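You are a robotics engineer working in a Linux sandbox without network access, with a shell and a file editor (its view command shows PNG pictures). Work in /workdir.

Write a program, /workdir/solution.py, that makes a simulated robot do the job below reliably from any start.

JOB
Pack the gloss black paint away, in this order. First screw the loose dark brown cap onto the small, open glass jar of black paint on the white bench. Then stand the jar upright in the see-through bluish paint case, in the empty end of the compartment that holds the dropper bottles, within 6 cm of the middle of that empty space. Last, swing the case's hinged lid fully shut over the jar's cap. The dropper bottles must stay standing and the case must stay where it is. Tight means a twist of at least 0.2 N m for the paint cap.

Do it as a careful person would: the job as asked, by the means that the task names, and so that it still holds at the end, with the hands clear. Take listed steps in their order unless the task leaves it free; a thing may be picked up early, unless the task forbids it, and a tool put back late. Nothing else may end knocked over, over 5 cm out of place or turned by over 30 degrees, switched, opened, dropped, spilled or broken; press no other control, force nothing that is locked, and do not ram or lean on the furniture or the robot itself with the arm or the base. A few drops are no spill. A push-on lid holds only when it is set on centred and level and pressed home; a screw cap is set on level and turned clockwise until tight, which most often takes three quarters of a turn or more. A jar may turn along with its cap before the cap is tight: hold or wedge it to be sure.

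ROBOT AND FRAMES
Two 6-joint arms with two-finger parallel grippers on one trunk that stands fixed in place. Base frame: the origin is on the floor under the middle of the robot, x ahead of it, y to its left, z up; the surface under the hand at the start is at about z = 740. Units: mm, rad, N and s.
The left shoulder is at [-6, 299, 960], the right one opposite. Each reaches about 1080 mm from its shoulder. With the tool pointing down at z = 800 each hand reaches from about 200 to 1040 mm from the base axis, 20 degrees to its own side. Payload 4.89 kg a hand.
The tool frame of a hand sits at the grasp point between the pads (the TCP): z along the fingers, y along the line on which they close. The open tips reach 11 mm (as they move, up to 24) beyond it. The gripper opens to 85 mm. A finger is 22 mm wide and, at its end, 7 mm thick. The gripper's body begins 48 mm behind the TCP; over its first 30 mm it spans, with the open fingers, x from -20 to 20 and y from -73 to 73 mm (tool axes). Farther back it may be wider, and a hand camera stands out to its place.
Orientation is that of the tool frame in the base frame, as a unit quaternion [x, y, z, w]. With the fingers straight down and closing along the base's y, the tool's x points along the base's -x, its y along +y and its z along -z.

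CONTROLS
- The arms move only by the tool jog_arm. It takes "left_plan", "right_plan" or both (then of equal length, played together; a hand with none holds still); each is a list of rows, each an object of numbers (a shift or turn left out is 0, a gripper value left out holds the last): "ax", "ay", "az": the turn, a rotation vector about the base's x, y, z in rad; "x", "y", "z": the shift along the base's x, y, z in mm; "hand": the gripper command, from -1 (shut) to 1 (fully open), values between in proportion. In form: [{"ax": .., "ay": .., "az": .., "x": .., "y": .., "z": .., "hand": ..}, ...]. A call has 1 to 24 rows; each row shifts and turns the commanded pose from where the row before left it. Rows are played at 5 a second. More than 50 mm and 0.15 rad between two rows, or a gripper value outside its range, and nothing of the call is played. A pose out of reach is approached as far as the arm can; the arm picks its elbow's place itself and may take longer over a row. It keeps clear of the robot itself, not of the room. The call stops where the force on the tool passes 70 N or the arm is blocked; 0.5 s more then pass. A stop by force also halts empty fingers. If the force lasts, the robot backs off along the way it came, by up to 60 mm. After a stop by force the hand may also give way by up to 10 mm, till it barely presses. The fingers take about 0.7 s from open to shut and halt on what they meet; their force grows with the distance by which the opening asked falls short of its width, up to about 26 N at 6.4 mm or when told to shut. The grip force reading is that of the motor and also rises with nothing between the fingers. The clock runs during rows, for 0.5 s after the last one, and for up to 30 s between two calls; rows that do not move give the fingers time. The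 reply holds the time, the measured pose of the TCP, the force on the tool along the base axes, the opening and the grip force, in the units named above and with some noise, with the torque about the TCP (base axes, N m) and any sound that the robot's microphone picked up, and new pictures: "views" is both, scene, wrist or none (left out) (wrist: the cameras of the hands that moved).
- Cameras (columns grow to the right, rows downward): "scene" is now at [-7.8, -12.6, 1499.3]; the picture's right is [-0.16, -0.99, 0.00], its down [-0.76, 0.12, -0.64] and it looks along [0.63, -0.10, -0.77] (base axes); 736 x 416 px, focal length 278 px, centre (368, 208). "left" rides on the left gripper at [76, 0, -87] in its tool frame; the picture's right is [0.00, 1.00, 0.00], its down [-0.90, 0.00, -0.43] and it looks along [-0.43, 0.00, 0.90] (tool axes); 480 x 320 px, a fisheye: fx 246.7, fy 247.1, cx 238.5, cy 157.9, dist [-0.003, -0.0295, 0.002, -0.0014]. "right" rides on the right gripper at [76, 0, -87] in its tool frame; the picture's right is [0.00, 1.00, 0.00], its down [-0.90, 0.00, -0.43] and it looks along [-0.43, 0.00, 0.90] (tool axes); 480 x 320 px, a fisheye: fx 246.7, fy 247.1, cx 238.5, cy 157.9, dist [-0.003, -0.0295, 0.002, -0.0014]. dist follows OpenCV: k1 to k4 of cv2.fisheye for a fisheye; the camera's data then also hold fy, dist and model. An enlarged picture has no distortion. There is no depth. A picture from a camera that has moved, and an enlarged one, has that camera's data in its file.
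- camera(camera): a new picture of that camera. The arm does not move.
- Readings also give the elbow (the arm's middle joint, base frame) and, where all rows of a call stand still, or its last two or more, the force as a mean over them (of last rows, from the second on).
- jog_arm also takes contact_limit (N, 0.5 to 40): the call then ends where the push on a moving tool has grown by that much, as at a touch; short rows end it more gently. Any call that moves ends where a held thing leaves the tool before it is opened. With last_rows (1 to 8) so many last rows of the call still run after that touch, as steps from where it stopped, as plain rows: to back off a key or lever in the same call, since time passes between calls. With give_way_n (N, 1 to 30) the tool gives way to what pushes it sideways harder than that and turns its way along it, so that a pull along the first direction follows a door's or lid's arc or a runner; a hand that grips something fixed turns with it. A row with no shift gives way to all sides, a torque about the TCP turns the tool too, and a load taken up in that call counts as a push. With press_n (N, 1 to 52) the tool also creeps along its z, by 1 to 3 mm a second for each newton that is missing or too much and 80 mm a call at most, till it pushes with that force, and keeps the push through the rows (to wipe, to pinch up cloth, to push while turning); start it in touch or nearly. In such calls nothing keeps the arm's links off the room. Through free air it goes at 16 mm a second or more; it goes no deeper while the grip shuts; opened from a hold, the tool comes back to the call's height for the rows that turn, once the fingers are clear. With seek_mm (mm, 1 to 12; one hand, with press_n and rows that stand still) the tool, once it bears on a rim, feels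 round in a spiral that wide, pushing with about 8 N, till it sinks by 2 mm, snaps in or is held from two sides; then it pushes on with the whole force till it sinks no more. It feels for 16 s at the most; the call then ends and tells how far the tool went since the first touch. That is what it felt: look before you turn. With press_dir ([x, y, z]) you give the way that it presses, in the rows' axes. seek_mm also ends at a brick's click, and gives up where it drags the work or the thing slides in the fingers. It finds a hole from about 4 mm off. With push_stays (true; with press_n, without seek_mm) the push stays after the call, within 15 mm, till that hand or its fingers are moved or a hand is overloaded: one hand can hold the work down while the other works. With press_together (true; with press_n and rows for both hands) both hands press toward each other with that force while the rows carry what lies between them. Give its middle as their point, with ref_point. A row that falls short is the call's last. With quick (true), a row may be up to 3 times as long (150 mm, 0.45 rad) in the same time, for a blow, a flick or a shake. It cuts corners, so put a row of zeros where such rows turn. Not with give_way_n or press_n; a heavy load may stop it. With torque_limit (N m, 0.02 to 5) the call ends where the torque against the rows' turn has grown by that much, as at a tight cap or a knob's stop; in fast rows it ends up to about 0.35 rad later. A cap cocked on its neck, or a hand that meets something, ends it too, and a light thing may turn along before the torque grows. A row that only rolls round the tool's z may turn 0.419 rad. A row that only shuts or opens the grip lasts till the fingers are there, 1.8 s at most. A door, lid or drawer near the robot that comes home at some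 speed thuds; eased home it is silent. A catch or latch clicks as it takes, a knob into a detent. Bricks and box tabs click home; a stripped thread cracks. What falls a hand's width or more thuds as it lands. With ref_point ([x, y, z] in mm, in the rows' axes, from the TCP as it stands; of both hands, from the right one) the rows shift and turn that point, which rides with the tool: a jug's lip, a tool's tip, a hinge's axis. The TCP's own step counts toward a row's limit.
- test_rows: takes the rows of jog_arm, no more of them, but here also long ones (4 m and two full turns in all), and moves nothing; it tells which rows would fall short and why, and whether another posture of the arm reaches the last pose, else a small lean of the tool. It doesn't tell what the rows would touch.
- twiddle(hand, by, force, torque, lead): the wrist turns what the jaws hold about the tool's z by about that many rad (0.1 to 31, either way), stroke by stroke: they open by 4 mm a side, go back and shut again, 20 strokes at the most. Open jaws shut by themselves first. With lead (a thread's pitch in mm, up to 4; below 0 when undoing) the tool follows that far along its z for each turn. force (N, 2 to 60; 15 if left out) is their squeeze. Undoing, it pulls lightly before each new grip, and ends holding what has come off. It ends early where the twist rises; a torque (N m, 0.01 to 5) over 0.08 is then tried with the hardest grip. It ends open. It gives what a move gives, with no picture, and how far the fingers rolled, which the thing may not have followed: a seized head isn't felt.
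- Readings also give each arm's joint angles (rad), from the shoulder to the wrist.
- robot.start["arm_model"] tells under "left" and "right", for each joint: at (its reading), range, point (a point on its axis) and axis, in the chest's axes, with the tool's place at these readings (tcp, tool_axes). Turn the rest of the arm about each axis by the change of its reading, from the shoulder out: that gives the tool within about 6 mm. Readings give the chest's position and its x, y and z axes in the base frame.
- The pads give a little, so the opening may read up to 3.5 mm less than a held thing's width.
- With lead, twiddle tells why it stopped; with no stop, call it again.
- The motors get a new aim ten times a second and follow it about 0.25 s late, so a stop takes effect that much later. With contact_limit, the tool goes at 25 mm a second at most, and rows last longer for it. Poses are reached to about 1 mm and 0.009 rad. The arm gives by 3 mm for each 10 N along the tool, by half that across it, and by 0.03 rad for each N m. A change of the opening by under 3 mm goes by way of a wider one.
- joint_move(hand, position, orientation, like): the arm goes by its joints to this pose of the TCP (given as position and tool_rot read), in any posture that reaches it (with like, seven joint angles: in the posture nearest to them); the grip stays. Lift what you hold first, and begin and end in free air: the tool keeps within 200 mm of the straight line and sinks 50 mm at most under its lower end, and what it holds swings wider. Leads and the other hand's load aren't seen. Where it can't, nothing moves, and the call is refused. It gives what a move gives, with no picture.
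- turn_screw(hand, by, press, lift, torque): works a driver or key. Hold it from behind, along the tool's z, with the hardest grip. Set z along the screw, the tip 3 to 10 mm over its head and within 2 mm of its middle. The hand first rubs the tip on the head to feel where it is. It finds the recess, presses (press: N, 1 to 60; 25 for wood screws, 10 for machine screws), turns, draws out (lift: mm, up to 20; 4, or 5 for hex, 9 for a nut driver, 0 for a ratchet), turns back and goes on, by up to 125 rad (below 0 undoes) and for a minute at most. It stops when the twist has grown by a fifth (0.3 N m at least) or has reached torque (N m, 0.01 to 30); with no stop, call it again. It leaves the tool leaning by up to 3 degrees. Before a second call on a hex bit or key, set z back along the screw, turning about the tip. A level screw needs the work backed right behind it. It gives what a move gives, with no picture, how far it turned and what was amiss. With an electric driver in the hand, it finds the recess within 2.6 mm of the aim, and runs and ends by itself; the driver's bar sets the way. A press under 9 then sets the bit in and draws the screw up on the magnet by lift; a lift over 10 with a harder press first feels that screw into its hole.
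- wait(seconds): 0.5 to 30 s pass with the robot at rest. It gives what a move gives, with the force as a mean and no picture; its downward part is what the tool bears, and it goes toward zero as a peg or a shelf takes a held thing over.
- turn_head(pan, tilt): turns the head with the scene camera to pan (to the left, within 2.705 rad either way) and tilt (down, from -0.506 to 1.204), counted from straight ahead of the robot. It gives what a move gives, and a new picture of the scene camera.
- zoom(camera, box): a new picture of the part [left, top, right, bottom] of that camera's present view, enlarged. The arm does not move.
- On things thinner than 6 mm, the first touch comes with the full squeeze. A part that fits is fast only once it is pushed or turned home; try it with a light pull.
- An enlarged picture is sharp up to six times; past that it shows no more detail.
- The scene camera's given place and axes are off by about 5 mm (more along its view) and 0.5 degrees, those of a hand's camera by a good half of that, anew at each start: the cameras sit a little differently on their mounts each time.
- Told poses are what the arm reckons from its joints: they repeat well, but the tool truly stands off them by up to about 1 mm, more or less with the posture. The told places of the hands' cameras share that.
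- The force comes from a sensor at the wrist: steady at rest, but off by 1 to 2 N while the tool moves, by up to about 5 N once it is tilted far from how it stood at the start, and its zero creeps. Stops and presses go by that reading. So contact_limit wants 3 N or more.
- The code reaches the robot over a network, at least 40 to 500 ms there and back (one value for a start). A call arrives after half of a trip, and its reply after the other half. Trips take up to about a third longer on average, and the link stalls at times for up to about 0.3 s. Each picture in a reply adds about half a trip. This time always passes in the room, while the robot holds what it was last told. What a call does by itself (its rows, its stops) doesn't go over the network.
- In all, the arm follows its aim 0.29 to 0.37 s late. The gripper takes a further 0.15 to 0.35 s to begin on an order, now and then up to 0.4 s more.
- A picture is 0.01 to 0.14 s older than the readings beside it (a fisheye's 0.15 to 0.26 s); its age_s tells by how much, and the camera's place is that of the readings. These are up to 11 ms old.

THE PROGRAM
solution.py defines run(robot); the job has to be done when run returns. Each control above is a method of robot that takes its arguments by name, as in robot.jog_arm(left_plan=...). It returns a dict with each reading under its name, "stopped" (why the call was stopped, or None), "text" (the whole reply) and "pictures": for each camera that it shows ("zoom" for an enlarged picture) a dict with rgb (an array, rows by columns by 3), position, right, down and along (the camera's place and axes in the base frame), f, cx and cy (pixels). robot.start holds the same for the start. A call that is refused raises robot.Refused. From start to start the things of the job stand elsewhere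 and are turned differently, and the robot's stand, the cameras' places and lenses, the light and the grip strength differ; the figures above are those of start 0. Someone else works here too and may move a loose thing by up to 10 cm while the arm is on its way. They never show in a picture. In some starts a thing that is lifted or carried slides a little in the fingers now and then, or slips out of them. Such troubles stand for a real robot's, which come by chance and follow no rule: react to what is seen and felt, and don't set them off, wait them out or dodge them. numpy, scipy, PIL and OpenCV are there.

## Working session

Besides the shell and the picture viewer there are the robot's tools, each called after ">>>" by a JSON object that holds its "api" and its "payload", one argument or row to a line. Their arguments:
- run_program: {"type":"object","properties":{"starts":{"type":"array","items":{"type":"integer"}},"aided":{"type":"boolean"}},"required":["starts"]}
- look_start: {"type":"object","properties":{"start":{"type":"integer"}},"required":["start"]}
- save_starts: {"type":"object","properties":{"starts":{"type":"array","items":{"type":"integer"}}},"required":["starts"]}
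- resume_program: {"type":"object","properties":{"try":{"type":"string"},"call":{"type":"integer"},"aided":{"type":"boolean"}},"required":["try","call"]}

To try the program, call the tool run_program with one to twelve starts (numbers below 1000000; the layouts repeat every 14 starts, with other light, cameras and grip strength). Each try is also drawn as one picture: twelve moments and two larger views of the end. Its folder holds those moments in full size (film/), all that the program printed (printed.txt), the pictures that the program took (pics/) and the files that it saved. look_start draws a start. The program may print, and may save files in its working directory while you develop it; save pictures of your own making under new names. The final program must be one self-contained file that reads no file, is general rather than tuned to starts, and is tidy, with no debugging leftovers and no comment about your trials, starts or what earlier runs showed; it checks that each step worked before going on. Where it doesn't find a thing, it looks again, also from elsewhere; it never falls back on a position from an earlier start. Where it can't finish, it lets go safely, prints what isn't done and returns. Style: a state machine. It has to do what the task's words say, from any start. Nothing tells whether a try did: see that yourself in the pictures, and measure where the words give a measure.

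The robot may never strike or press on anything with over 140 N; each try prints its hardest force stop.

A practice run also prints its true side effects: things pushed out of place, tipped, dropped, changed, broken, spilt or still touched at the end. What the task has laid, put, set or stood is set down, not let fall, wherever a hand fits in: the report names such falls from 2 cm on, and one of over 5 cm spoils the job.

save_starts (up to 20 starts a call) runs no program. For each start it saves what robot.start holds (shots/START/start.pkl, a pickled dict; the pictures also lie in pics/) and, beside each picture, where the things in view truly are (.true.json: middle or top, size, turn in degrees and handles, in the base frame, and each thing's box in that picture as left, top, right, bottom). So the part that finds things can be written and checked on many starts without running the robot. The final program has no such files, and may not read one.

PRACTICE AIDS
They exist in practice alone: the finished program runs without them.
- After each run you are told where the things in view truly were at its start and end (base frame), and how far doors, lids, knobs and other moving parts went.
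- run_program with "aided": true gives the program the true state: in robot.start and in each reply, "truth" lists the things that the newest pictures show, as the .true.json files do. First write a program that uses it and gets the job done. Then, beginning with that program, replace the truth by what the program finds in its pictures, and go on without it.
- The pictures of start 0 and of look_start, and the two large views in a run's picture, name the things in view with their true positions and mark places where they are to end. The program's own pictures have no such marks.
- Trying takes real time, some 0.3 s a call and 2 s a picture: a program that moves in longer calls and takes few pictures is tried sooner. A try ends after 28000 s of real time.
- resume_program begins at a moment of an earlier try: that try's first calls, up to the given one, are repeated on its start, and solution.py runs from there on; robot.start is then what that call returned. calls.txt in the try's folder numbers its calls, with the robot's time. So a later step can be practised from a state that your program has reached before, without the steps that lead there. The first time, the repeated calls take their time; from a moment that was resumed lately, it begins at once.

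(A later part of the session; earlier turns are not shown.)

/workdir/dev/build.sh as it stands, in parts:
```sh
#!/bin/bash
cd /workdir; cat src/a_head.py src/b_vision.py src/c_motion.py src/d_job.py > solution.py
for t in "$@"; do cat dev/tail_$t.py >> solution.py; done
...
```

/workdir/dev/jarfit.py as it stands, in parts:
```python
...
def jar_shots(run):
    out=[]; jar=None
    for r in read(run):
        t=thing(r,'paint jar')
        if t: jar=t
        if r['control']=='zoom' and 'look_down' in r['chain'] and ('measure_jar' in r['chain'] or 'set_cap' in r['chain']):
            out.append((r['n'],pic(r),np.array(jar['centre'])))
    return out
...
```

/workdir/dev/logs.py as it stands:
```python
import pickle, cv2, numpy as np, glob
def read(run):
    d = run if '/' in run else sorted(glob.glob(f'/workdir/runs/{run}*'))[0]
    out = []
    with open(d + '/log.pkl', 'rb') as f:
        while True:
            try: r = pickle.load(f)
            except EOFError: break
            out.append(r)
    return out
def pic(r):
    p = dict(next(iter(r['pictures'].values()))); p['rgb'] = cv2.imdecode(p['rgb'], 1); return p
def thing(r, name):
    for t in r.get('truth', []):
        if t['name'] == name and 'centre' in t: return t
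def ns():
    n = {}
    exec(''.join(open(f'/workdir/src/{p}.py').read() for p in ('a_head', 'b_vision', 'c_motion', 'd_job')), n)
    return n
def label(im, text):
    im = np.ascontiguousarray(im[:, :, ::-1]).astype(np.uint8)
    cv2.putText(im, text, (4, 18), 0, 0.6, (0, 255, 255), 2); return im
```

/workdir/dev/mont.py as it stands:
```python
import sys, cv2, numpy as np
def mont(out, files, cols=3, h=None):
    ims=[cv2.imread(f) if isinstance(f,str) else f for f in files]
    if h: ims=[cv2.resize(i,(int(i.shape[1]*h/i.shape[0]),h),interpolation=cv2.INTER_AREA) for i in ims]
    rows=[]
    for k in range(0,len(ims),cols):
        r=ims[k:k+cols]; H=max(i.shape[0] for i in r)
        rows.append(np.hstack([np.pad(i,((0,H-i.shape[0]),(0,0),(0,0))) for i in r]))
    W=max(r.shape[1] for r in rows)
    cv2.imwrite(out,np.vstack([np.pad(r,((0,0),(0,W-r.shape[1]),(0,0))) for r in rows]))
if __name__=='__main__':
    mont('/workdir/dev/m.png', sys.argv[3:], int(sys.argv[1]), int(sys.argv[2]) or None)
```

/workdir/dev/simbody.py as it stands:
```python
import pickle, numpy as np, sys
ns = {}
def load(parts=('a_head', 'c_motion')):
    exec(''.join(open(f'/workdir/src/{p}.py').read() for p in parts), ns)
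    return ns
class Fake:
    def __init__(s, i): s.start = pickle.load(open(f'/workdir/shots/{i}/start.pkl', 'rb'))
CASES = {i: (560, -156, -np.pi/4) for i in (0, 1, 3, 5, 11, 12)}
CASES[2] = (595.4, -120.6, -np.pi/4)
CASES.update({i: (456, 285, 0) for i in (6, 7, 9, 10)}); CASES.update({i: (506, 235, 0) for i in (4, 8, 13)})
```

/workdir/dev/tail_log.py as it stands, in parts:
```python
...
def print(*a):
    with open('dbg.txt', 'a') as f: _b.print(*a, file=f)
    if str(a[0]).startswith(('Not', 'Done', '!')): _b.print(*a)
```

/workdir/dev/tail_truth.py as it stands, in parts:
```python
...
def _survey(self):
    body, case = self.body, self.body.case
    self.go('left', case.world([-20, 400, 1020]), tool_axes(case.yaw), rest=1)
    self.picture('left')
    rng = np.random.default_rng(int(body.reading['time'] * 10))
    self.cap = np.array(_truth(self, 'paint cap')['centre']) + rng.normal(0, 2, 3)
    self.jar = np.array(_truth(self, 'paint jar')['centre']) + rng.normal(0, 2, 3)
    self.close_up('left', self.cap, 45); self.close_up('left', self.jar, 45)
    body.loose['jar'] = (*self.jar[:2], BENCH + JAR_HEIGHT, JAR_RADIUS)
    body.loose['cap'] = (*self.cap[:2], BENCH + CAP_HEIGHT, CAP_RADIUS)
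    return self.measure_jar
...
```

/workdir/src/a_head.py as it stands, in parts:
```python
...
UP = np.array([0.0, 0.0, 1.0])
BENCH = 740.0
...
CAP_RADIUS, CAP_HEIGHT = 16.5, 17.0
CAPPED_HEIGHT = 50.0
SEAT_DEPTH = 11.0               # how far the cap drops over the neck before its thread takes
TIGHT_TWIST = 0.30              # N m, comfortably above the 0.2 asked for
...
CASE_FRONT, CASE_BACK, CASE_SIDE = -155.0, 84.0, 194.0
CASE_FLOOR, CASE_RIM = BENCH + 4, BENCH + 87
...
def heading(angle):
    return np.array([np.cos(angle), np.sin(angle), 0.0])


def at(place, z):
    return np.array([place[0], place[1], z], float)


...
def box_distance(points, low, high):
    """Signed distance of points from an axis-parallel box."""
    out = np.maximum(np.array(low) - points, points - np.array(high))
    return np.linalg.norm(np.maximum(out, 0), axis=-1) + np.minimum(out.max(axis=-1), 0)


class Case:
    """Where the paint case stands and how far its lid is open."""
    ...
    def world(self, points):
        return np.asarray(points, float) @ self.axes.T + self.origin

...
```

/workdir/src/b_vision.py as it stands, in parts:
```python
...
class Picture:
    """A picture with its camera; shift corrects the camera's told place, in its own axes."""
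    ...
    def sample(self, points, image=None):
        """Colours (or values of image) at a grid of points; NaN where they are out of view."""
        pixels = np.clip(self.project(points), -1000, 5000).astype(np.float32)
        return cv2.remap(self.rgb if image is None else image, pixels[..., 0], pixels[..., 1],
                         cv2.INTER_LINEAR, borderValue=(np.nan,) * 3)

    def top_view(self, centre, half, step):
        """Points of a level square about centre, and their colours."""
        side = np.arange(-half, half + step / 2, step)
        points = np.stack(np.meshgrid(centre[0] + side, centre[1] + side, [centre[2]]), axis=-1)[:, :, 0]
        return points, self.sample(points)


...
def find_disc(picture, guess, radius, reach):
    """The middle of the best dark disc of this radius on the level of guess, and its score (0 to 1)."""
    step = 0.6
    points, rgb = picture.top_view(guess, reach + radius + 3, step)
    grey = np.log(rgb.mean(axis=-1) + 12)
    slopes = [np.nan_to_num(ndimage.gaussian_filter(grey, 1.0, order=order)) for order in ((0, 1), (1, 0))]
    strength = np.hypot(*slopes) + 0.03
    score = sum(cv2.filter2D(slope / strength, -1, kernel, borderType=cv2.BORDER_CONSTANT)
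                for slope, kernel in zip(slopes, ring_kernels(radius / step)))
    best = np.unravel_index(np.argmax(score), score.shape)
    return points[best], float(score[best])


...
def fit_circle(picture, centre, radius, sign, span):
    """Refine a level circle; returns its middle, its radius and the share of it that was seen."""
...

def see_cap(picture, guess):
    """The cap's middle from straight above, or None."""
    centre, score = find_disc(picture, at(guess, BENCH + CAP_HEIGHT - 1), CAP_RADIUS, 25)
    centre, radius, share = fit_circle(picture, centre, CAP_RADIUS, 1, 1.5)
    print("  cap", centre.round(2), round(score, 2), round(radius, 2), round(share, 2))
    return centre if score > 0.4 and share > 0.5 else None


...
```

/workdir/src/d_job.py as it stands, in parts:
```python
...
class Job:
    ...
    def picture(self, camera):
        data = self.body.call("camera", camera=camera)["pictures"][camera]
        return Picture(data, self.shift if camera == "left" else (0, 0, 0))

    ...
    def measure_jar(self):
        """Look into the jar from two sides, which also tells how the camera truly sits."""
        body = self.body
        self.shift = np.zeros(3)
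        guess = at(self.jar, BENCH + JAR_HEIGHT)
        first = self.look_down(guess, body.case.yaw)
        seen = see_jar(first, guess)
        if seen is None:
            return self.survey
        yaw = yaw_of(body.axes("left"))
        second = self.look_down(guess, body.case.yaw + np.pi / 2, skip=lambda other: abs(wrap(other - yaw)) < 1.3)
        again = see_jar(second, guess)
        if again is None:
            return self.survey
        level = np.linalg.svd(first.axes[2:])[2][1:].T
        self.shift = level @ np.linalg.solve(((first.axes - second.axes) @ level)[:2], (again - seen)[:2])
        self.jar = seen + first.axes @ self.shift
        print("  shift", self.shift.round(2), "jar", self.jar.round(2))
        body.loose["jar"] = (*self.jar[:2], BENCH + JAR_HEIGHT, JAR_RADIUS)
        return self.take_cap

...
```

View /workdir/dev/m.png

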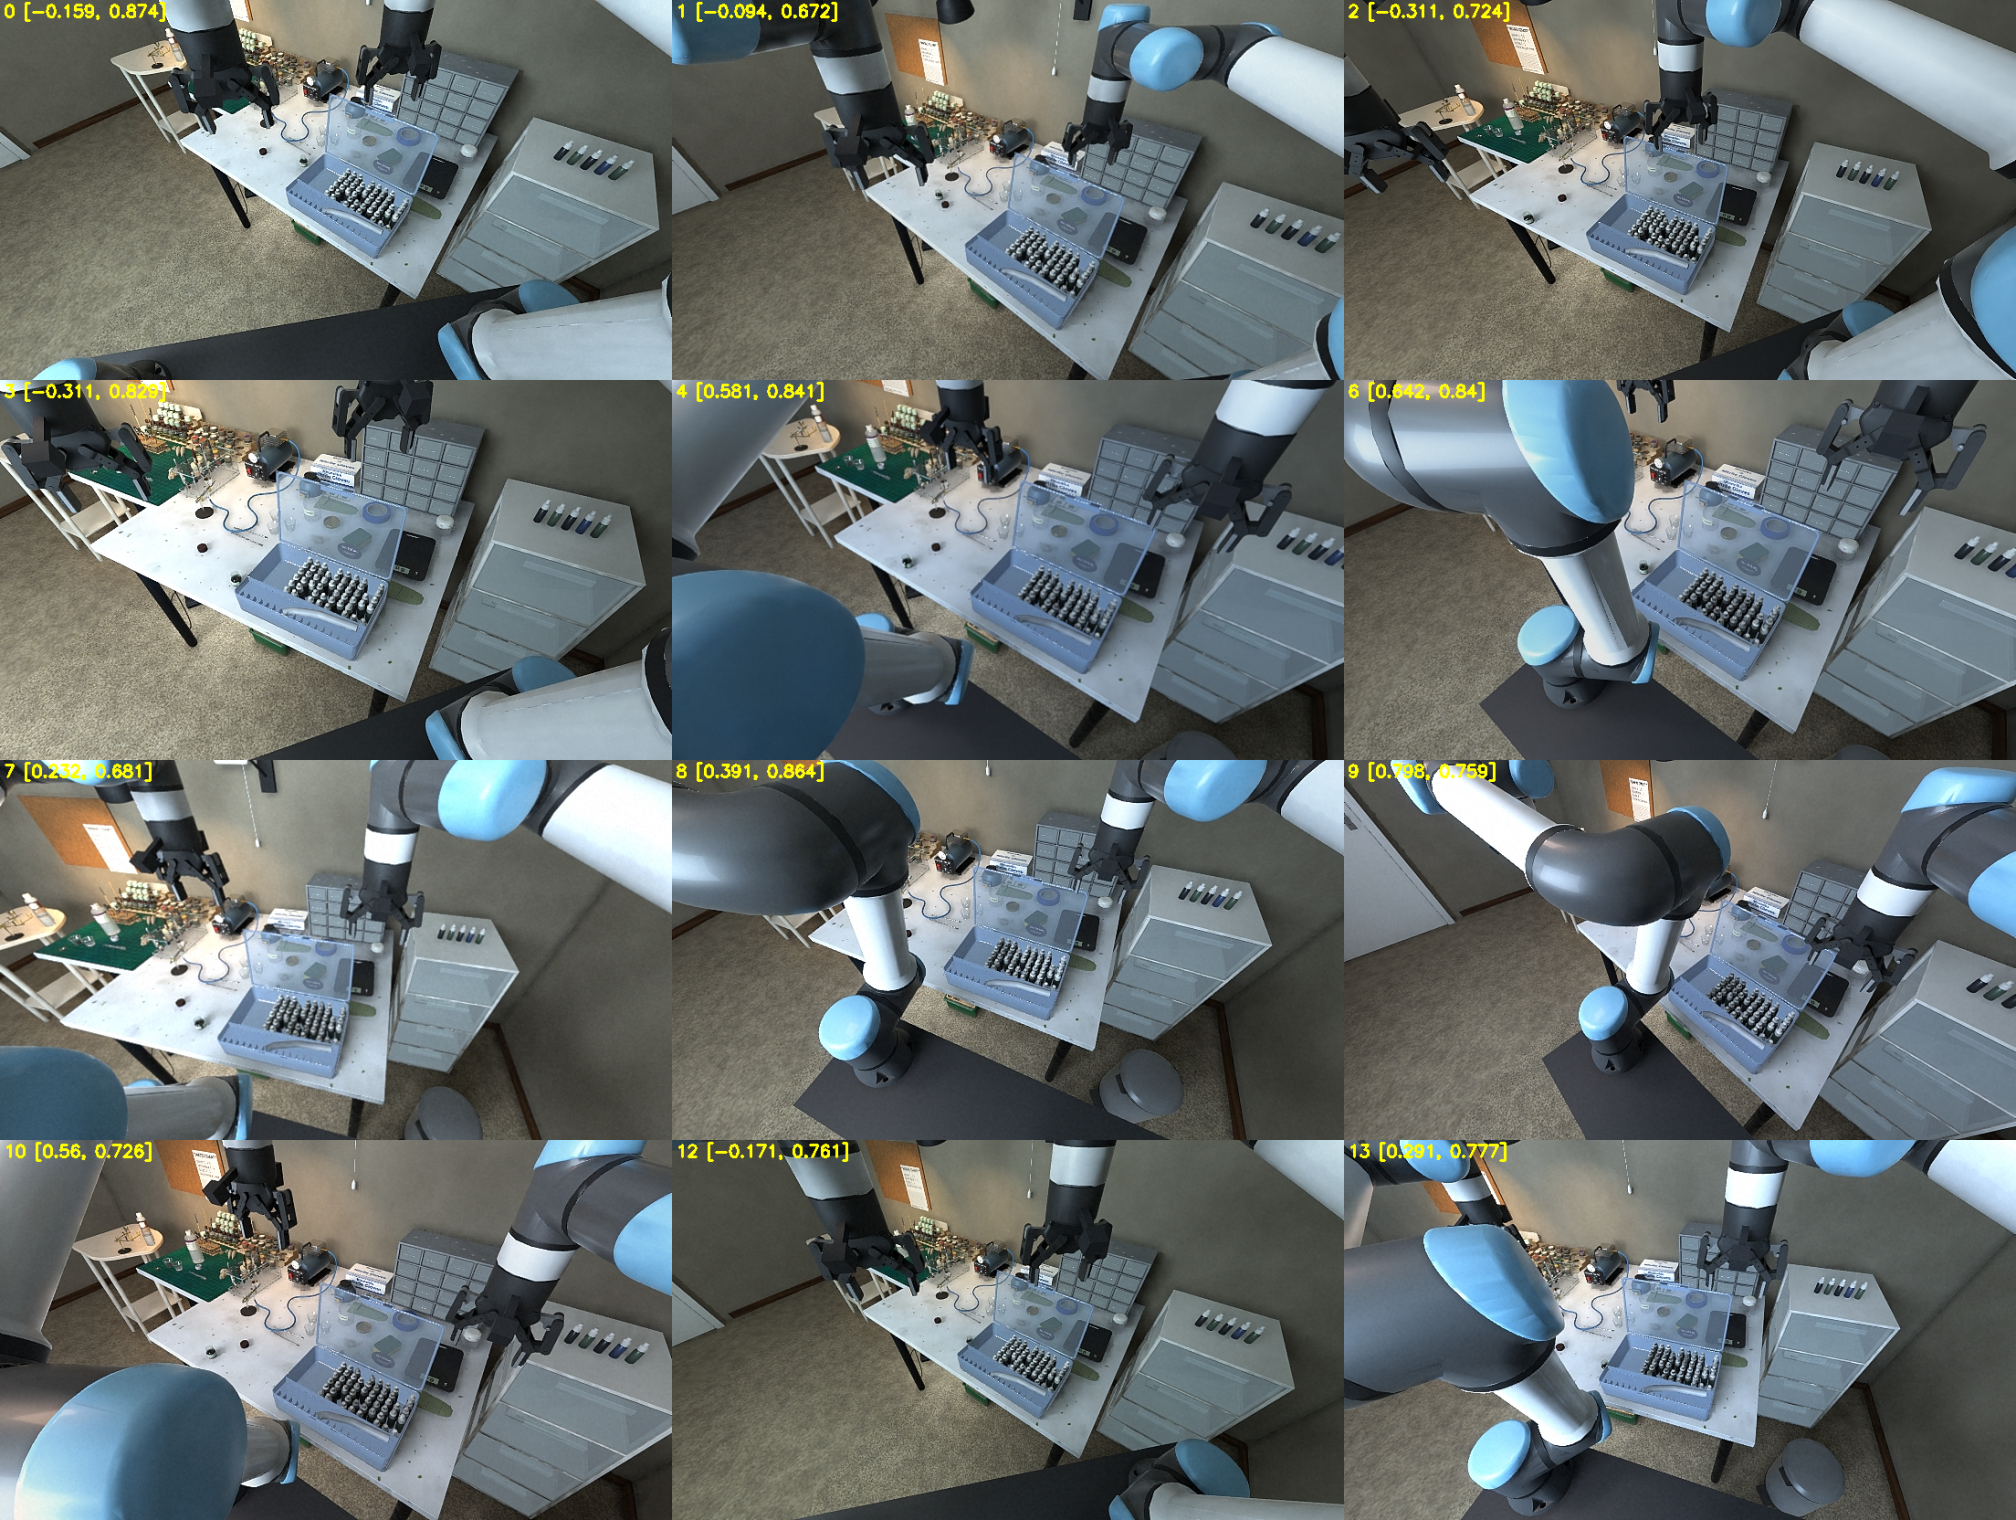

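```bash
cd /workdir && cat > dev/casedata.py <<'E'
import sys; sys.path.insert(0,'/workdir/dev')
from logs import *
from simbody import CASES
from mont import mont
N=ns(); globals().update({k:N[k] for k in N if not k.startswith('__')})
RUNS=['010_start11']+[f'011_start{i}' for i in (0,1,2,4,5,6,8,13)]
def case_of(run): return Case(*CASES[int(run.split('start')[1])%14])
def case_pics(run): return [pic(r) for r in read(run) if r['control']=='camera' and 'find_case' in ' '.join(r['chain'])]
def start_pics(i): return pickle.load(open(f'/workdir/shots/{i}/start.pkl','rb'))['pictures']
def rect(P,case,z,half=300,step=1.0):
    s=np.arange(-half,half,step)
    pts=case.world(np.stack(np.meshgrid(-s,-s,[z],indexing='ij'),-1)[:,:,0])
    return np.nan_to_num(P.sample(pts))
E
python3 - <<'E'
import sys; sys.path.insert(0,'dev')
from casedata import *
ims=[]
for run in ['011_start0','011_start4','011_start6','011_start8']:
    c=case_of(run); ps=case_pics(run)
    ims.append(label(rect(Picture(ps[0]),c,827),run)); ims.append(label(rect(Picture(ps[1]),c,827),run)); ims.append(label(ps[1]['rgb'],run))
mont('dev/m.png', ims, 3, 480)
E
```

```text
(no output)
```

View /workdir/dev/m.png

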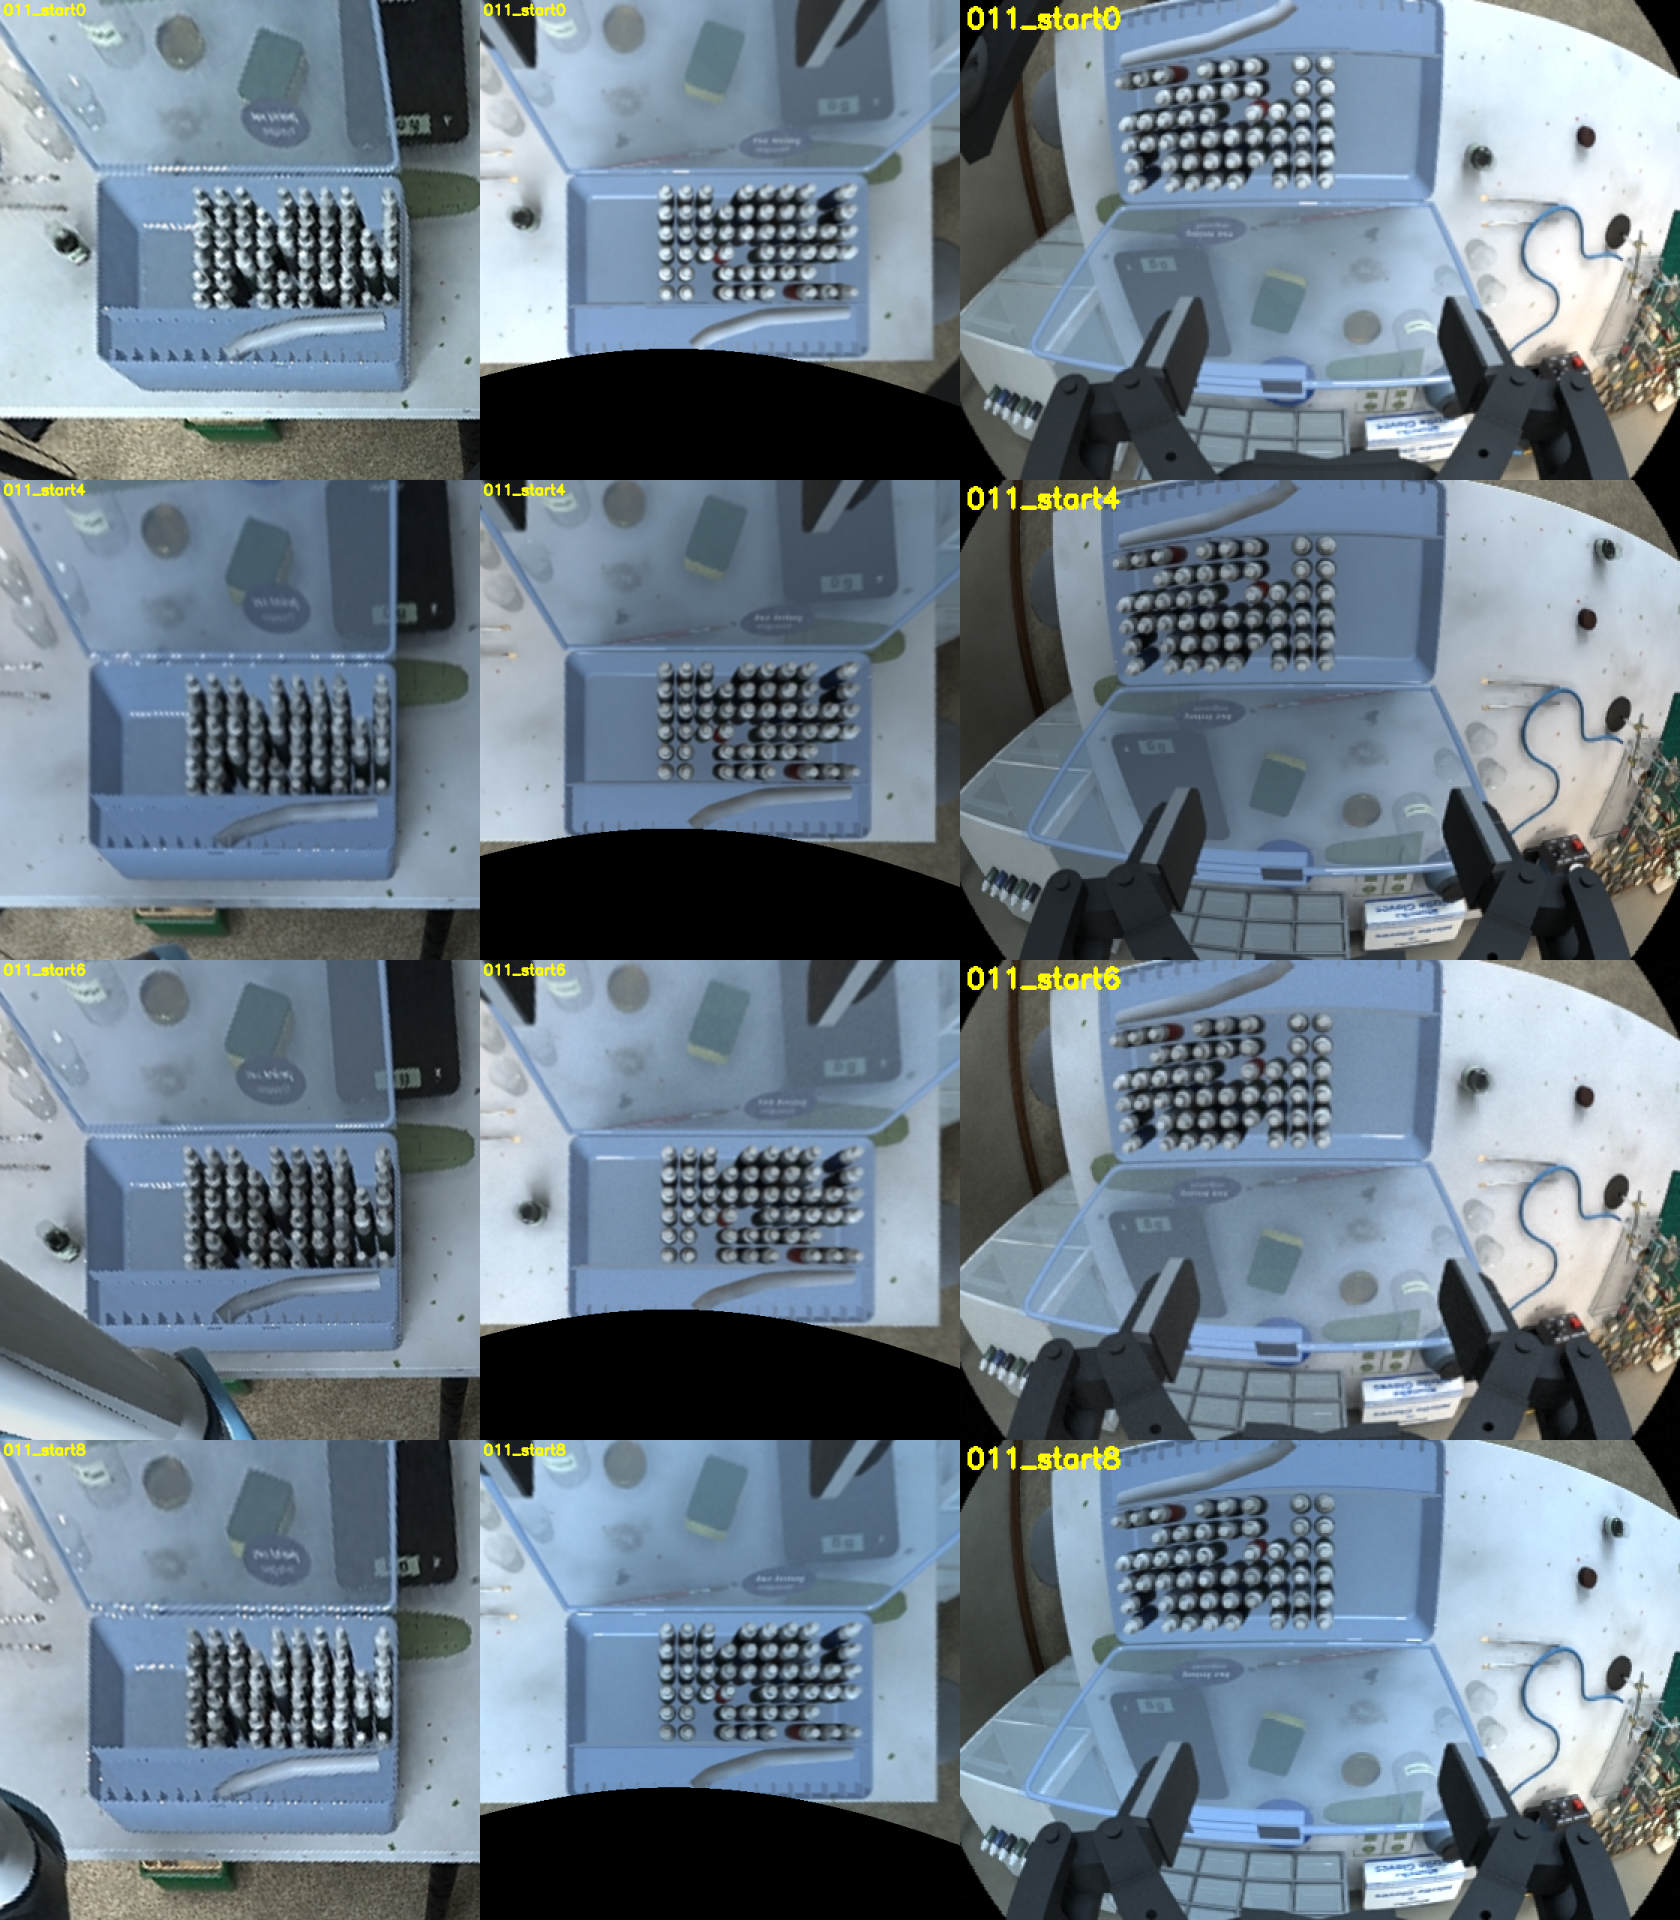

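```bash
cd /workdir && python3 - <<'E'
import sys; sys.path.insert(0,'dev')
from casedata import *
ims=[]
for run in ['011_start0','011_start2','011_start5','011_start8','011_start1','011_start4']:
    L=[r for r in read(run) if r.get('pictures') and 'survey' in ' '.join(r['chain'])]
    for r in (L[0],L[2],L[4]): ims.append(label(pic(r)['rgb'],run))
mont('dev/m.png', ims, 6, 280)
E
```

```text
(no output)
```

View /workdir/dev/m.png

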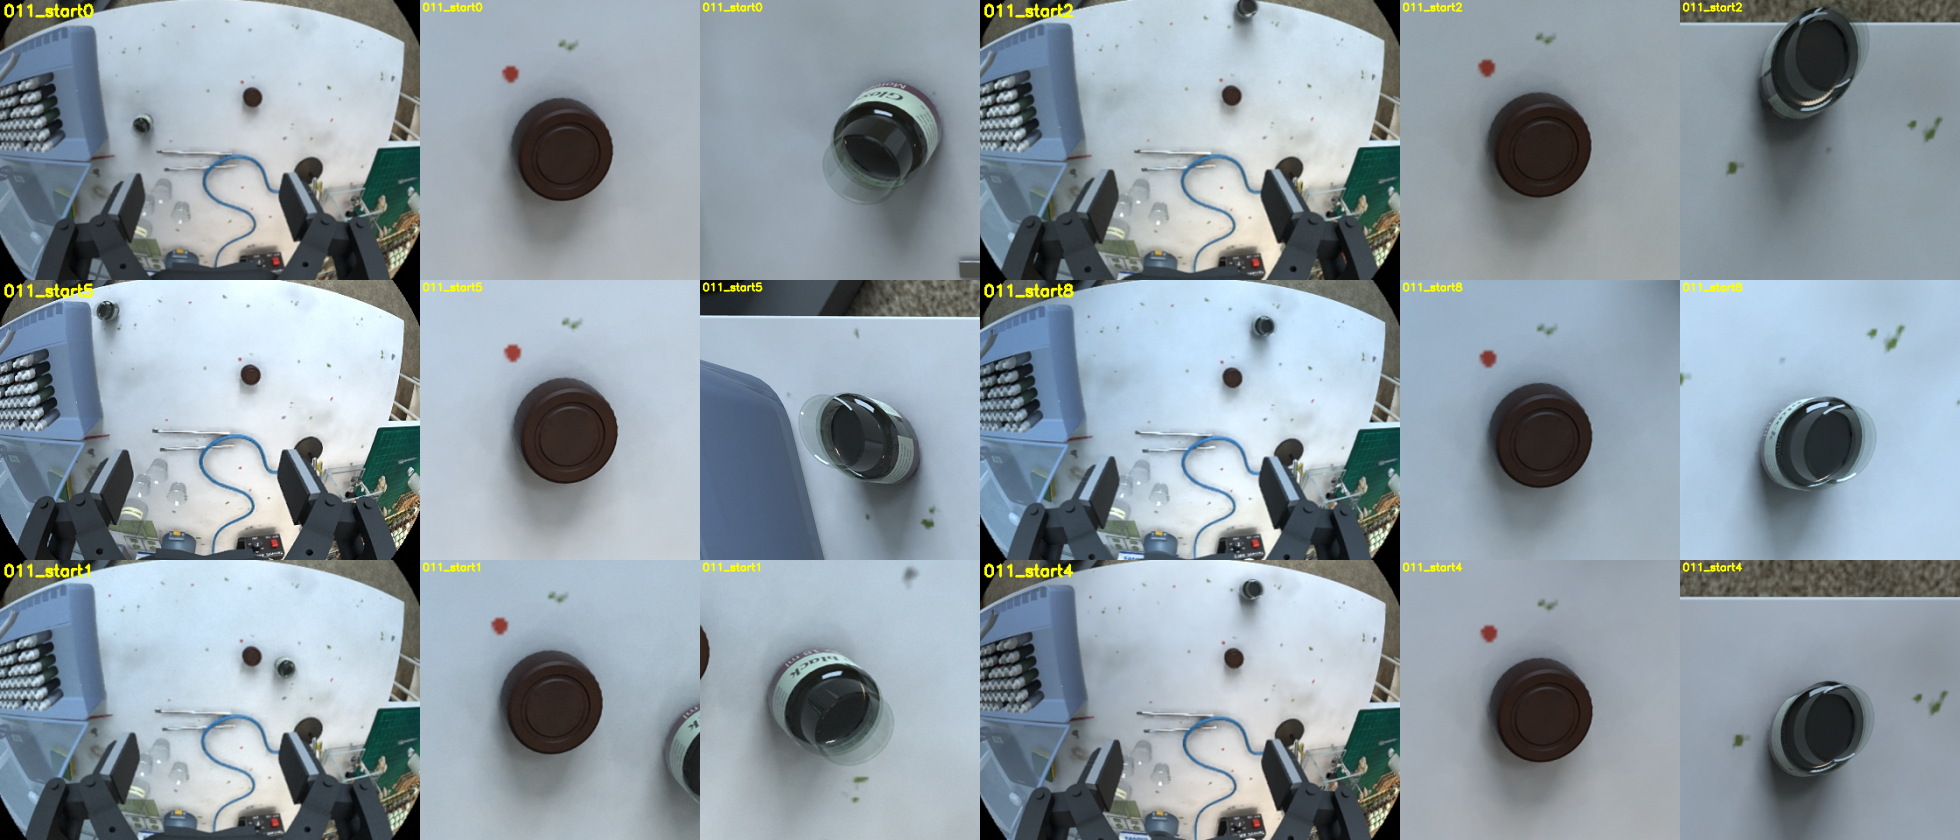

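```bash
cd /workdir && python3 - <<'E'
s=open('src/b_vision.py').read()
i=s.index('def see_cap(')
s=s[:i]+'''def find_circle(picture, guess, radius, reach):
    """The middle and the apparent scale of a clean dark circle near guess, or None."""
    fits = [fit_circle(picture, find_disc(picture, guess, radius * scale, reach), radius * scale, 1, 0.07 * radius)
            for scale in (0.955, 1.0, 1.045)]
    fits = [fit for fit in fits if abs(fit[1] / radius - 1) < 0.08 and fit[2] > 0.7]
    if not fits:
        return None
    centre, found, _ = max(fits, key=lambda fit: fit[2])
    scale = found / radius
    return at(picture.place + (centre - picture.place) / scale, guess[2]), scale


def brownness(picture, centre):
    """How much redder the patch at centre is than the bench round it."""
    points, rgb = picture.top_view(centre, 28, 2)
    out = np.linalg.norm(points - centre, axis=-1)
    red = np.log(rgb[..., 0] + 4) - np.log(rgb[..., 2] + 4)
    return float(np.nanmedian(red[out < 10]) - np.nanmedian(red[out > 24]))


def see_cap(picture, guess):
    """The middle and the apparent scale of the cap's top from straight above, or None."""
    seen = find_circle(picture, at(guess, BENCH + CAP_HEIGHT - 1), CAP_RADIUS - 0.3, 22)
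    return seen if seen and brownness(picture, seen[0]) > BROWN else None


def see_jar(picture, guess):
    """The middle and the apparent scale of the foot of the open jar's neck from straight above, or None."""
    seen = find_circle(picture, at(guess, BENCH + NECK_FOOT), NECK_BORE, 22)
    return seen if seen and brownness(picture, seen[0]) < BROWN else None


def dark_things(picture, centre, half):
    """Small dark things that stand alone on the bench, the clearest first: (place, whether brown)."""
    step = 2.0
    points, rgb = picture.top_view(at(centre, BENCH + 22), half, step)
    grey = np.log(rgb.mean(axis=-1) + 10)
    bench = np.nanpercentile(grey, 75)
    core = ndimage.gaussian_filter(np.nan_to_num(grey, nan=bench), 4 / step)
    round_it = np.sort([ndimage.shift(core, 27 / step * heading(angle)[:2], order=1, mode="nearest")
                        for angle in np.arange(12) * np.pi / 6], axis=0)
    score = np.where(round_it[7] > bench - 0.55, (round_it[2] + round_it[6]) / 2 - core, 0)
    score = np.where(round_it[2] - core > 0.35, score, 0)
    peaks = (score == ndimage.maximum_filter(score, int(40 / step))) & (score > 0.6)
    places = points[peaks][np.argsort(-score[peaks])]
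    return [(place, brownness(picture, place) > BROWN) for place in places]


def case_features(rgb):
    """How blue and how rough each spot of a top view at 4 mm a pixel is."""
    blue = np.log(rgb[..., 2] + 20) - np.log(rgb[..., 0] + 20)
    grey = np.log(rgb.mean(axis=-1) + 20)
    return blue, np.abs(grey - ndimage.uniform_filter(np.nan_to_num(grey, nan=np.nanmedian(grey)), 5))


def search_case(picture, centre, half):
    """The case's rough pose: a block of bottles, with plain blue beside and before it. None if not seen."""
    step = 4.0
    points, rgb = picture.top_view(at(centre, CASE_RIM), half, step)
    blue, rough = (np.nan_to_num(f, nan=np.nanmedian(f)).astype(np.float32) for f in case_features(rgb))
    side = np.arange(-290, 291, step)
    offsets = np.stack(np.meshgrid(side, side, [0.0]), axis=-1)[:, :, 0]
    best = (0.0, None)
    for yaw in np.radians(np.arange(-120, 121, 4)):
        local = Case(0, 0, yaw).local(offsets)

        def mean(feature, u_low, u_high, v_low, v_high):
            inside = box_distance(local, [u_low, v_low, -1], [u_high, v_high, 1]) < 0
            return cv2.filter2D(feature, -1, (inside / inside.sum()).astype(np.float32))

        bottles, end = (-70, 70, -180, 70), (-70, 70, 85, CASE_SIDE - 5)
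        front = (CASE_FRONT + 5, -85, -CASE_SIDE + 5, CASE_SIDE - 5)
        beside = mean(blue, CASE_FRONT, 40, CASE_SIDE + 10, CASE_SIDE + 60)
        contrasts = [mean(blue, *end) - beside, mean(blue, *front) - beside,
                     mean(blue, *front) - mean(blue, *bottles), mean(rough, *bottles) - mean(rough, *end),
                     mean(rough, *bottles) - mean(rough, *front)]
        score = np.prod(np.clip(contrasts, 0, 0.3), axis=0) ** (1 / len(contrasts))
        peak = np.unravel_index(np.argmax(score), score.shape)
        if score[peak] > best[0]:
            best = (score[peak], Case(*points[peak][:2], yaw))
    print("  case score", round(float(best[0]), 3))
    return best[1] if best[0] > 0.1 else None


def fit_case(picture, case):
    """Refine the case's pose on the front and sides of its rim, seen from above; None if they don't fit."""
    marks = [((CASE_FRONT, v, CASE_RIM), (-1, 0, 0)) for v in np.linspace(-165, 165, 23)]
    marks += [((u, side * CASE_SIDE, CASE_RIM), (0, side, 0)) for side in (-1, 1) for u in np.linspace(-130, 50, 16)]
    rim, outward = np.array(marks, float).transpose(1, 0, 2)
    terms = np.column_stack([outward[:, :2], np.cross(rim, outward)[:, 2], np.abs(outward[:, 1])])
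    for span in (24, 10, 8):
        across = np.arange(-span - 4, span + 4.1, 0.5)
        lengthwise = np.cross(UP, outward)[:, None]
        rgb = np.mean([picture.sample(case.world(rim[:, None] + across[:, None] * outward[:, None] + d * lengthwise))
                       for d in (-4, -2, 0, 2, 4)], axis=0)
        blue = np.log(rgb[..., 2] + 20) - np.log(rgb[..., 0] + 20)
        fall = np.nan_to_num(-ndimage.gaussian_filter1d(blue, 2.5, order=1, truncate=3))[:, 8:-8]
        edge, seen = across[8:-8][fall.argmax(axis=1)], fall.max(axis=1) > 0.004
        fit = optimize.least_squares(lambda q: np.r_[(terms @ q - edge)[seen], 0.2 * q[3]], np.zeros(4),
                                     loss="soft_l1", x_scale=[1, 1, 0.01, 1]).x
        case = Case(*case.world([fit[0], fit[1], 0])[:2], case.yaw + fit[2])
    good = seen & (np.abs(terms @ fit - edge) < 2.5)
    print("  rim", good[:23].mean().round(2), good[23:39].mean().round(2), good[39:].mean().round(2), fit[3].round(1))
    return case if min(good[:23].mean(), good[23:].mean()) > 0.5 else None


def empty_end(picture, case):
    """The middle of the floor that the bottles leave free in their compartment, or None."""
    u, v = np.arange(-64, 65, 4.0), np.arange(-CASE_SIDE, CASE_SIDE - 15, 4.0)
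    grid = np.stack(np.meshgrid(u, v, [CASE_RIM - 8]), axis=-1)[:, :, 0]
    rough = np.nanmean(case_features(picture.sample(case.world(grid)))[1], axis=1)
    taken = v[ndimage.uniform_filter1d(rough, 3) > 0.4 * np.median(rough[v < 0])]
    first, last = taken.max() + 4, CASE_SIDE - 4
    print("  free", first, last)
    return case.world([0, (first + last) / 2, CASE_FLOOR]) if last - first > 85 else None


'''
s=s.replace('''"""The middle of the best dark disc of this radius on the level of guess, and its score (0 to 1)."""''','''"""The middle of the best dark disc of this radius on the level of guess."""''')
s=s.replace('''    best = np.unravel_index(np.argmax(score), score.shape)
    return points[best], float(score[best])''','''    return points[np.unravel_index(np.argmax(score), score.shape)]''')
open('src/b_vision.py','w').write(s)
s=open('src/a_head.py').read()
s=s.replace('''CAPPED_HEIGHT = 50.0
''','''NECK_BORE, NECK_FOOT = 11.85, 31.0      # inner radius of the neck, and the height where it begins
CAPPED_HEIGHT = 50.0
BROWN = 0.25                    # log of red over blue by which the cap stands out from the bench
''')
open('src/a_head.py','w').write(s)
E
cat > dev/t_case.py <<'E'
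import sys,time; sys.path.insert(0,'/workdir/dev')
from casedata import *
def err(c,t): return None if c is None else (t.local(c.origin)[:2].round(1), round(np.degrees(c.yaw-t.yaw),1))
for i in range(14):
    t0=time.process_time(); c=search_case(Picture(start_pics(i)['scene']),[600,0],700); print(i,err(c,Case(*CASES[i])),round(time.process_time()-t0,1))
for run in RUNS:
    t=case_of(run); P=Picture(case_pics(run)[1])
    c=search_case(P,t.origin,300); f=fit_case(P,Case(t.origin[0]+12,t.origin[1]-10,t.yaw+0.06)); print(run,err(c,t),err(f,t), f and t.local(empty_end(P,f)).round())
E
python3 dev/t_case.py
```

```text
  case score 0.258
0 (array([-14.1, -14.1]), np.float64(-7.0)) 3.2
  case score 0.245
1 (array([-17. ,  -5.7]), np.float64(-7.0)) 3.1
  case score 0.263
2 (array([ -8.5, -13.3]), np.float64(-7.0)) 3.1
  case score 0.262
3 (array([-14.1,   2.8]), np.float64(-7.0)) 3.1
  case score 0.24
4 (array([-22.,  -7.]), np.float64(-8.0)) 3.1
  case score 0.244
5 (array([-17. , -11.3]), np.float64(-7.0)) 2.9
  case score 0.258
6 (array([-20.,  -5.]), np.float64(-4.0)) 2.8
  case score 0.223
7 (array([-16.,   3.]), np.float64(-4.0)) 2.9
  case score 0.255
8 (array([-14.,  -7.]), np.float64(-8.0)) 2.9
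  case score 0.259
9 (array([-4.,  3.]), np.float64(-8.0)) 2.9
  case score 0.258
10 (array([-12.,  -1.]), np.float64(-8.0)) 2.9
  case score 0.218
11 (array([-22.6,  -5.7]), np.float64(-7.0)) 2.9
  case score 0.25
12 (array([-8.5,  8.5]), np.float64(-7.0)) 2.9
  case score 0.255
13 (array([-22.,  -7.]), np.float64(-4.0)) 2.9
  case score 0.191
  rim 0.26 1.0 1.0 -6.7
010_start11 (array([5.7, 0. ]), np.float64(-3.0)) None None
  case score 0.205
  rim 0.22 1.0 1.0 -5.7
011_start0 (array([2.8, 8.5]), np.float64(1.0)) None None
  case score 0.205
  rim 0.17 1.0 1.0 -4.0
011_start1 (array([0. , 5.7]), np.float64(-3.0)) None None
  case score 0.196
  rim 0.04 1.0 0.94 -2.8
011_start2 (array([-2.8,  2.8]), np.float64(-3.0)) None None
  case score 0.212
  rim 0.22 1.0 1.0 -2.9
011_start4 (array([4., 8.]), np.float64(0.0)) None None
  case score 0.215
  rim 0.13 1.0 1.0 -0.7
011_start5 (array([-5.7, -0. ]), np.float64(-3.0)) None None
  case score 0.206
  rim 0.17 1.0 1.0 -3.3
011_start6 (array([0., 4.]), np.float64(0.0)) None None
  case score 0.206
  rim 0.17 1.0 1.0 -2.6
011_start8 (array([4., 8.]), np.float64(0.0)) None None
  case score 0.203
  rim 0.22 1.0 0.94 -5.3
011_start13 (array([4., 0.]), np.float64(0.0)) None None
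```

```bash
cd /workdir && cat > dev/t_things.py <<'E'
import sys,time; sys.path.insert(0,'/workdir/dev')
from casedata import *
for run in (sys.argv[1:] or RUNS):
    t=case_of(run); L=read(run)
    jar=np.array([thing(r,'paint jar') for r in L if thing(r,'paint jar')][0]['centre']); cap=np.array([thing(r,'paint cap') for r in L if thing(r,'paint cap')][0]['centre'])
    P=Picture(pic([r for r in L if r.get('pictures') and 'survey' in ' '.join(r['chain'])][0]))
    print(run,'jar',t.local(jar)[:2].round(),'cap',t.local(cap)[:2].round(),[(t.local(p)[:2].round().tolist(),b,round(brownness(P,p),2)) for p,b in dark_things(P,t.world([-30,430,0]),270)])
    out=[]
    for r in L:
        if r['control']=='zoom' and 'look_down' in r['chain']:
            P=Picture(pic(r)); 
            if 'take_cap' in r['chain']: s=see_cap(P,cap); out.append(('cap',s and ((s[0]-cap)[:2].round(1).tolist(),round(s[1],3),round(brownness(P,s[0]),2)), see_jar(P,cap)))
            else: s=see_jar(P,jar); out.append(('jar',s and ((s[0]-jar)[:2].round(1).tolist(),round(s[1],3),round(brownness(P,s[0]),2)), see_cap(P,jar)))
    print('    ',str(out).replace('np.float64',''))
E
python3 dev/t_things.py
```

```text
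010_start11 jar [-112.  363.] cap [ -6. 474.] [([-108.0, 361.0], False, -0.21), ([-6.0, 465.0], True, 0.46), ([-174.0, 235.0], False, 0.11), ([161.0, 239.0], False, 0.05), ([-177.0, 195.0], False, -0.03), ([176.0, 543.0], False, 0.03)]
     [('jar', ([1.2, -5.4], (0.957), 0.02), None), ('jar', ([4.4, 1.4], (0.956), 0.04), None), ('cap', ([4.3, 1.7], (0.964), 0.45), None), ('jar', ([4.2, 1.4], (0.955), 0.02), None)]
011_start0 jar [ 42. 276.] cap [ -6. 474.] [([-6.0, 471.0], True, 0.46), ([46.0, 277.0], False, 0.04), ([-176.0, 236.0], False, 0.08), ([167.0, 253.0], False, 0.04), ([-177.0, 195.0], False, -0.03), ([160.0, 557.0], False, -0.09)]
     [('jar', ([2.1, 4.9], (0.972), 0.01), None), ('jar', ([-3.7, 3.2], (0.972), 0.0), None), ('cap', ([1.8, 4.8], (0.978), 0.43), None), ('jar', ([2.1, 5.1], (0.971), 0.01), None)]
011_start1 jar [ 11. 535.] cap [ -6. 474.] [([-7.0, 470.0], True, 0.44), ([14.0, 536.0], False, -0.02), ([-178.0, 236.0], False, 0.04), ([158.0, 239.0], False, 0.01), ([161.0, 556.0], False, -0.1), ([-183.0, 201.0], False, -0.05)]
     [('jar', ([-0.7, -1.5], (0.994), -0.04), None), ('jar', ([-0.6, 1.6], (0.99), -0.05), None), ('cap', ([-0.0, 1.5], (0.997), 0.42), None), ('jar', ([-0.7, 1.4], (0.993), -0.04), None)]
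011_start2 jar [-158.  492.] cap [ -6. 474.] [([-10.0, 470.0], True, 0.48), ([-181.0, 219.0], False, 0.08), ([-163.0, 495.0], False, 0.06), ([150.0, 239.0], False, 0.04), ([158.0, 562.0], False, -0.08)]
     [('jar', ([-1.7, 1.3], (1.016), -0.0), None), ('jar', ([-2.6, -1.4], (1.013), -0.01), None), ('cap', ([-1.8, -1.1], (1.019), 0.47), None), ('jar', ([-2.5, -1.4], (1.016), -0.0), None)]
011_start4 jar [-126.  497.] cap [ -6. 475.] [([-186.0, 200.0], False, 0.05), ([-8.0, 478.0], True, 0.45), ([-124.0, 500.0], False, 0.01), ([-176.0, 252.0], False, 0.07), ([178.0, 248.0], False, 0.04), ([186.0, 574.0], False, -0.03), ([240.0, 656.0], False, -0.02)]
     [('jar', ([4.7, 3.3], (1.016), -0.01), None), ('jar', ([-2.6, 5.6], (1.015), 0.01), None), ('cap', ([-2.8, 5.8], (1.014), 0.47), None), ('jar', ([-2.9, 5.6], (1.014), 0.02), None)]
011_start5 jar [-126.  233.] cap [ -6. 474.] [([-10.0, 467.0], True, 0.45), ([-133.0, 225.0], False, 0.01), ([151.0, 229.0], False, 0.03), ([151.0, 552.0], False, -0.1), ([-181.0, 231.0], False, 0.04), ([-184.0, 202.0], False, -0.06)]
     [('jar', ([-3.0, -0.1], (1.032), -0.01), None), ('jar', ([1.2, -2.1], (1.032), 0.01), None), ('cap', ([1.4, -2.3], (1.034), 0.45), None), ('jar', ([1.2, -2.0], (1.033), 0.01), None)]
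011_start6 jar [ -8. 269.] cap [ -6. 475.] [([-186.0, 204.0], False, 0.03), ([-10.0, 472.0], True, 0.43), ([-6.0, 264.0], False, 0.03), ([164.0, 240.0], False, 0.04), ([-178.0, 246.0], False, 0.02), ([170.0, 562.0], False, -0.02), ([-200.0, 160.0], False, 0.03), ([160.0, 614.0], False, 0.1), ([240.0, 658.0], False, -0.02)]
     [('jar', ([0.2, 1.8], (1.006), 0.02), None), ('jar', ([-2.0, 1.0], (1.004), 0.01), None), ('cap', ([-0.9, 1.6], (1.01), 0.45), None), ('jar', ([-0.9, 1.4], (1.005), 0.01), None)]
011_start8 jar [-99. 521.] cap [ -6. 475.] [([-186.0, 200.0], False, -0.0), ([-8.0, 476.0], True, 0.46), ([-100.0, 528.0], False, -0.0), ([-176.0, 252.0], False, 0.04), ([168.0, 240.0], False, -0.01), ([178.0, 566.0], False, -0.02)]
     [('jar', ([3.1, 1.4], (1.017), -0.02), None), ('jar', ([-0.1, 3.7], (1.018), -0.02), None), ('cap', ([0.2, 3.3], (1.021), 0.46), None), ('jar', ([0.2, 3.4], (1.018), -0.05), None)]
011_start13 jar [-50. 232.] cap [ -6. 475.] [([-186.0, 198.0], False, 0.06), ([-10.0, 462.0], True, 0.46), ([148.0, 542.0], False, -0.1), ([-176.0, 248.0], False, 0.05), ([-48.0, 224.0], False, 0.01), ([148.0, 236.0], False, 0.04), ([240.0, 648.0], False, -0.09)]
     [('jar', ([1.6, -2.1], (0.97), 0.0), None), ('jar', ([1.8, 1.2], (0.969), -0.01), None), ('cap', ([1.9, 1.3], (0.975), 0.44), None), ('jar', ([1.9, 1.2], (0.968), -0.02), None)]
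```

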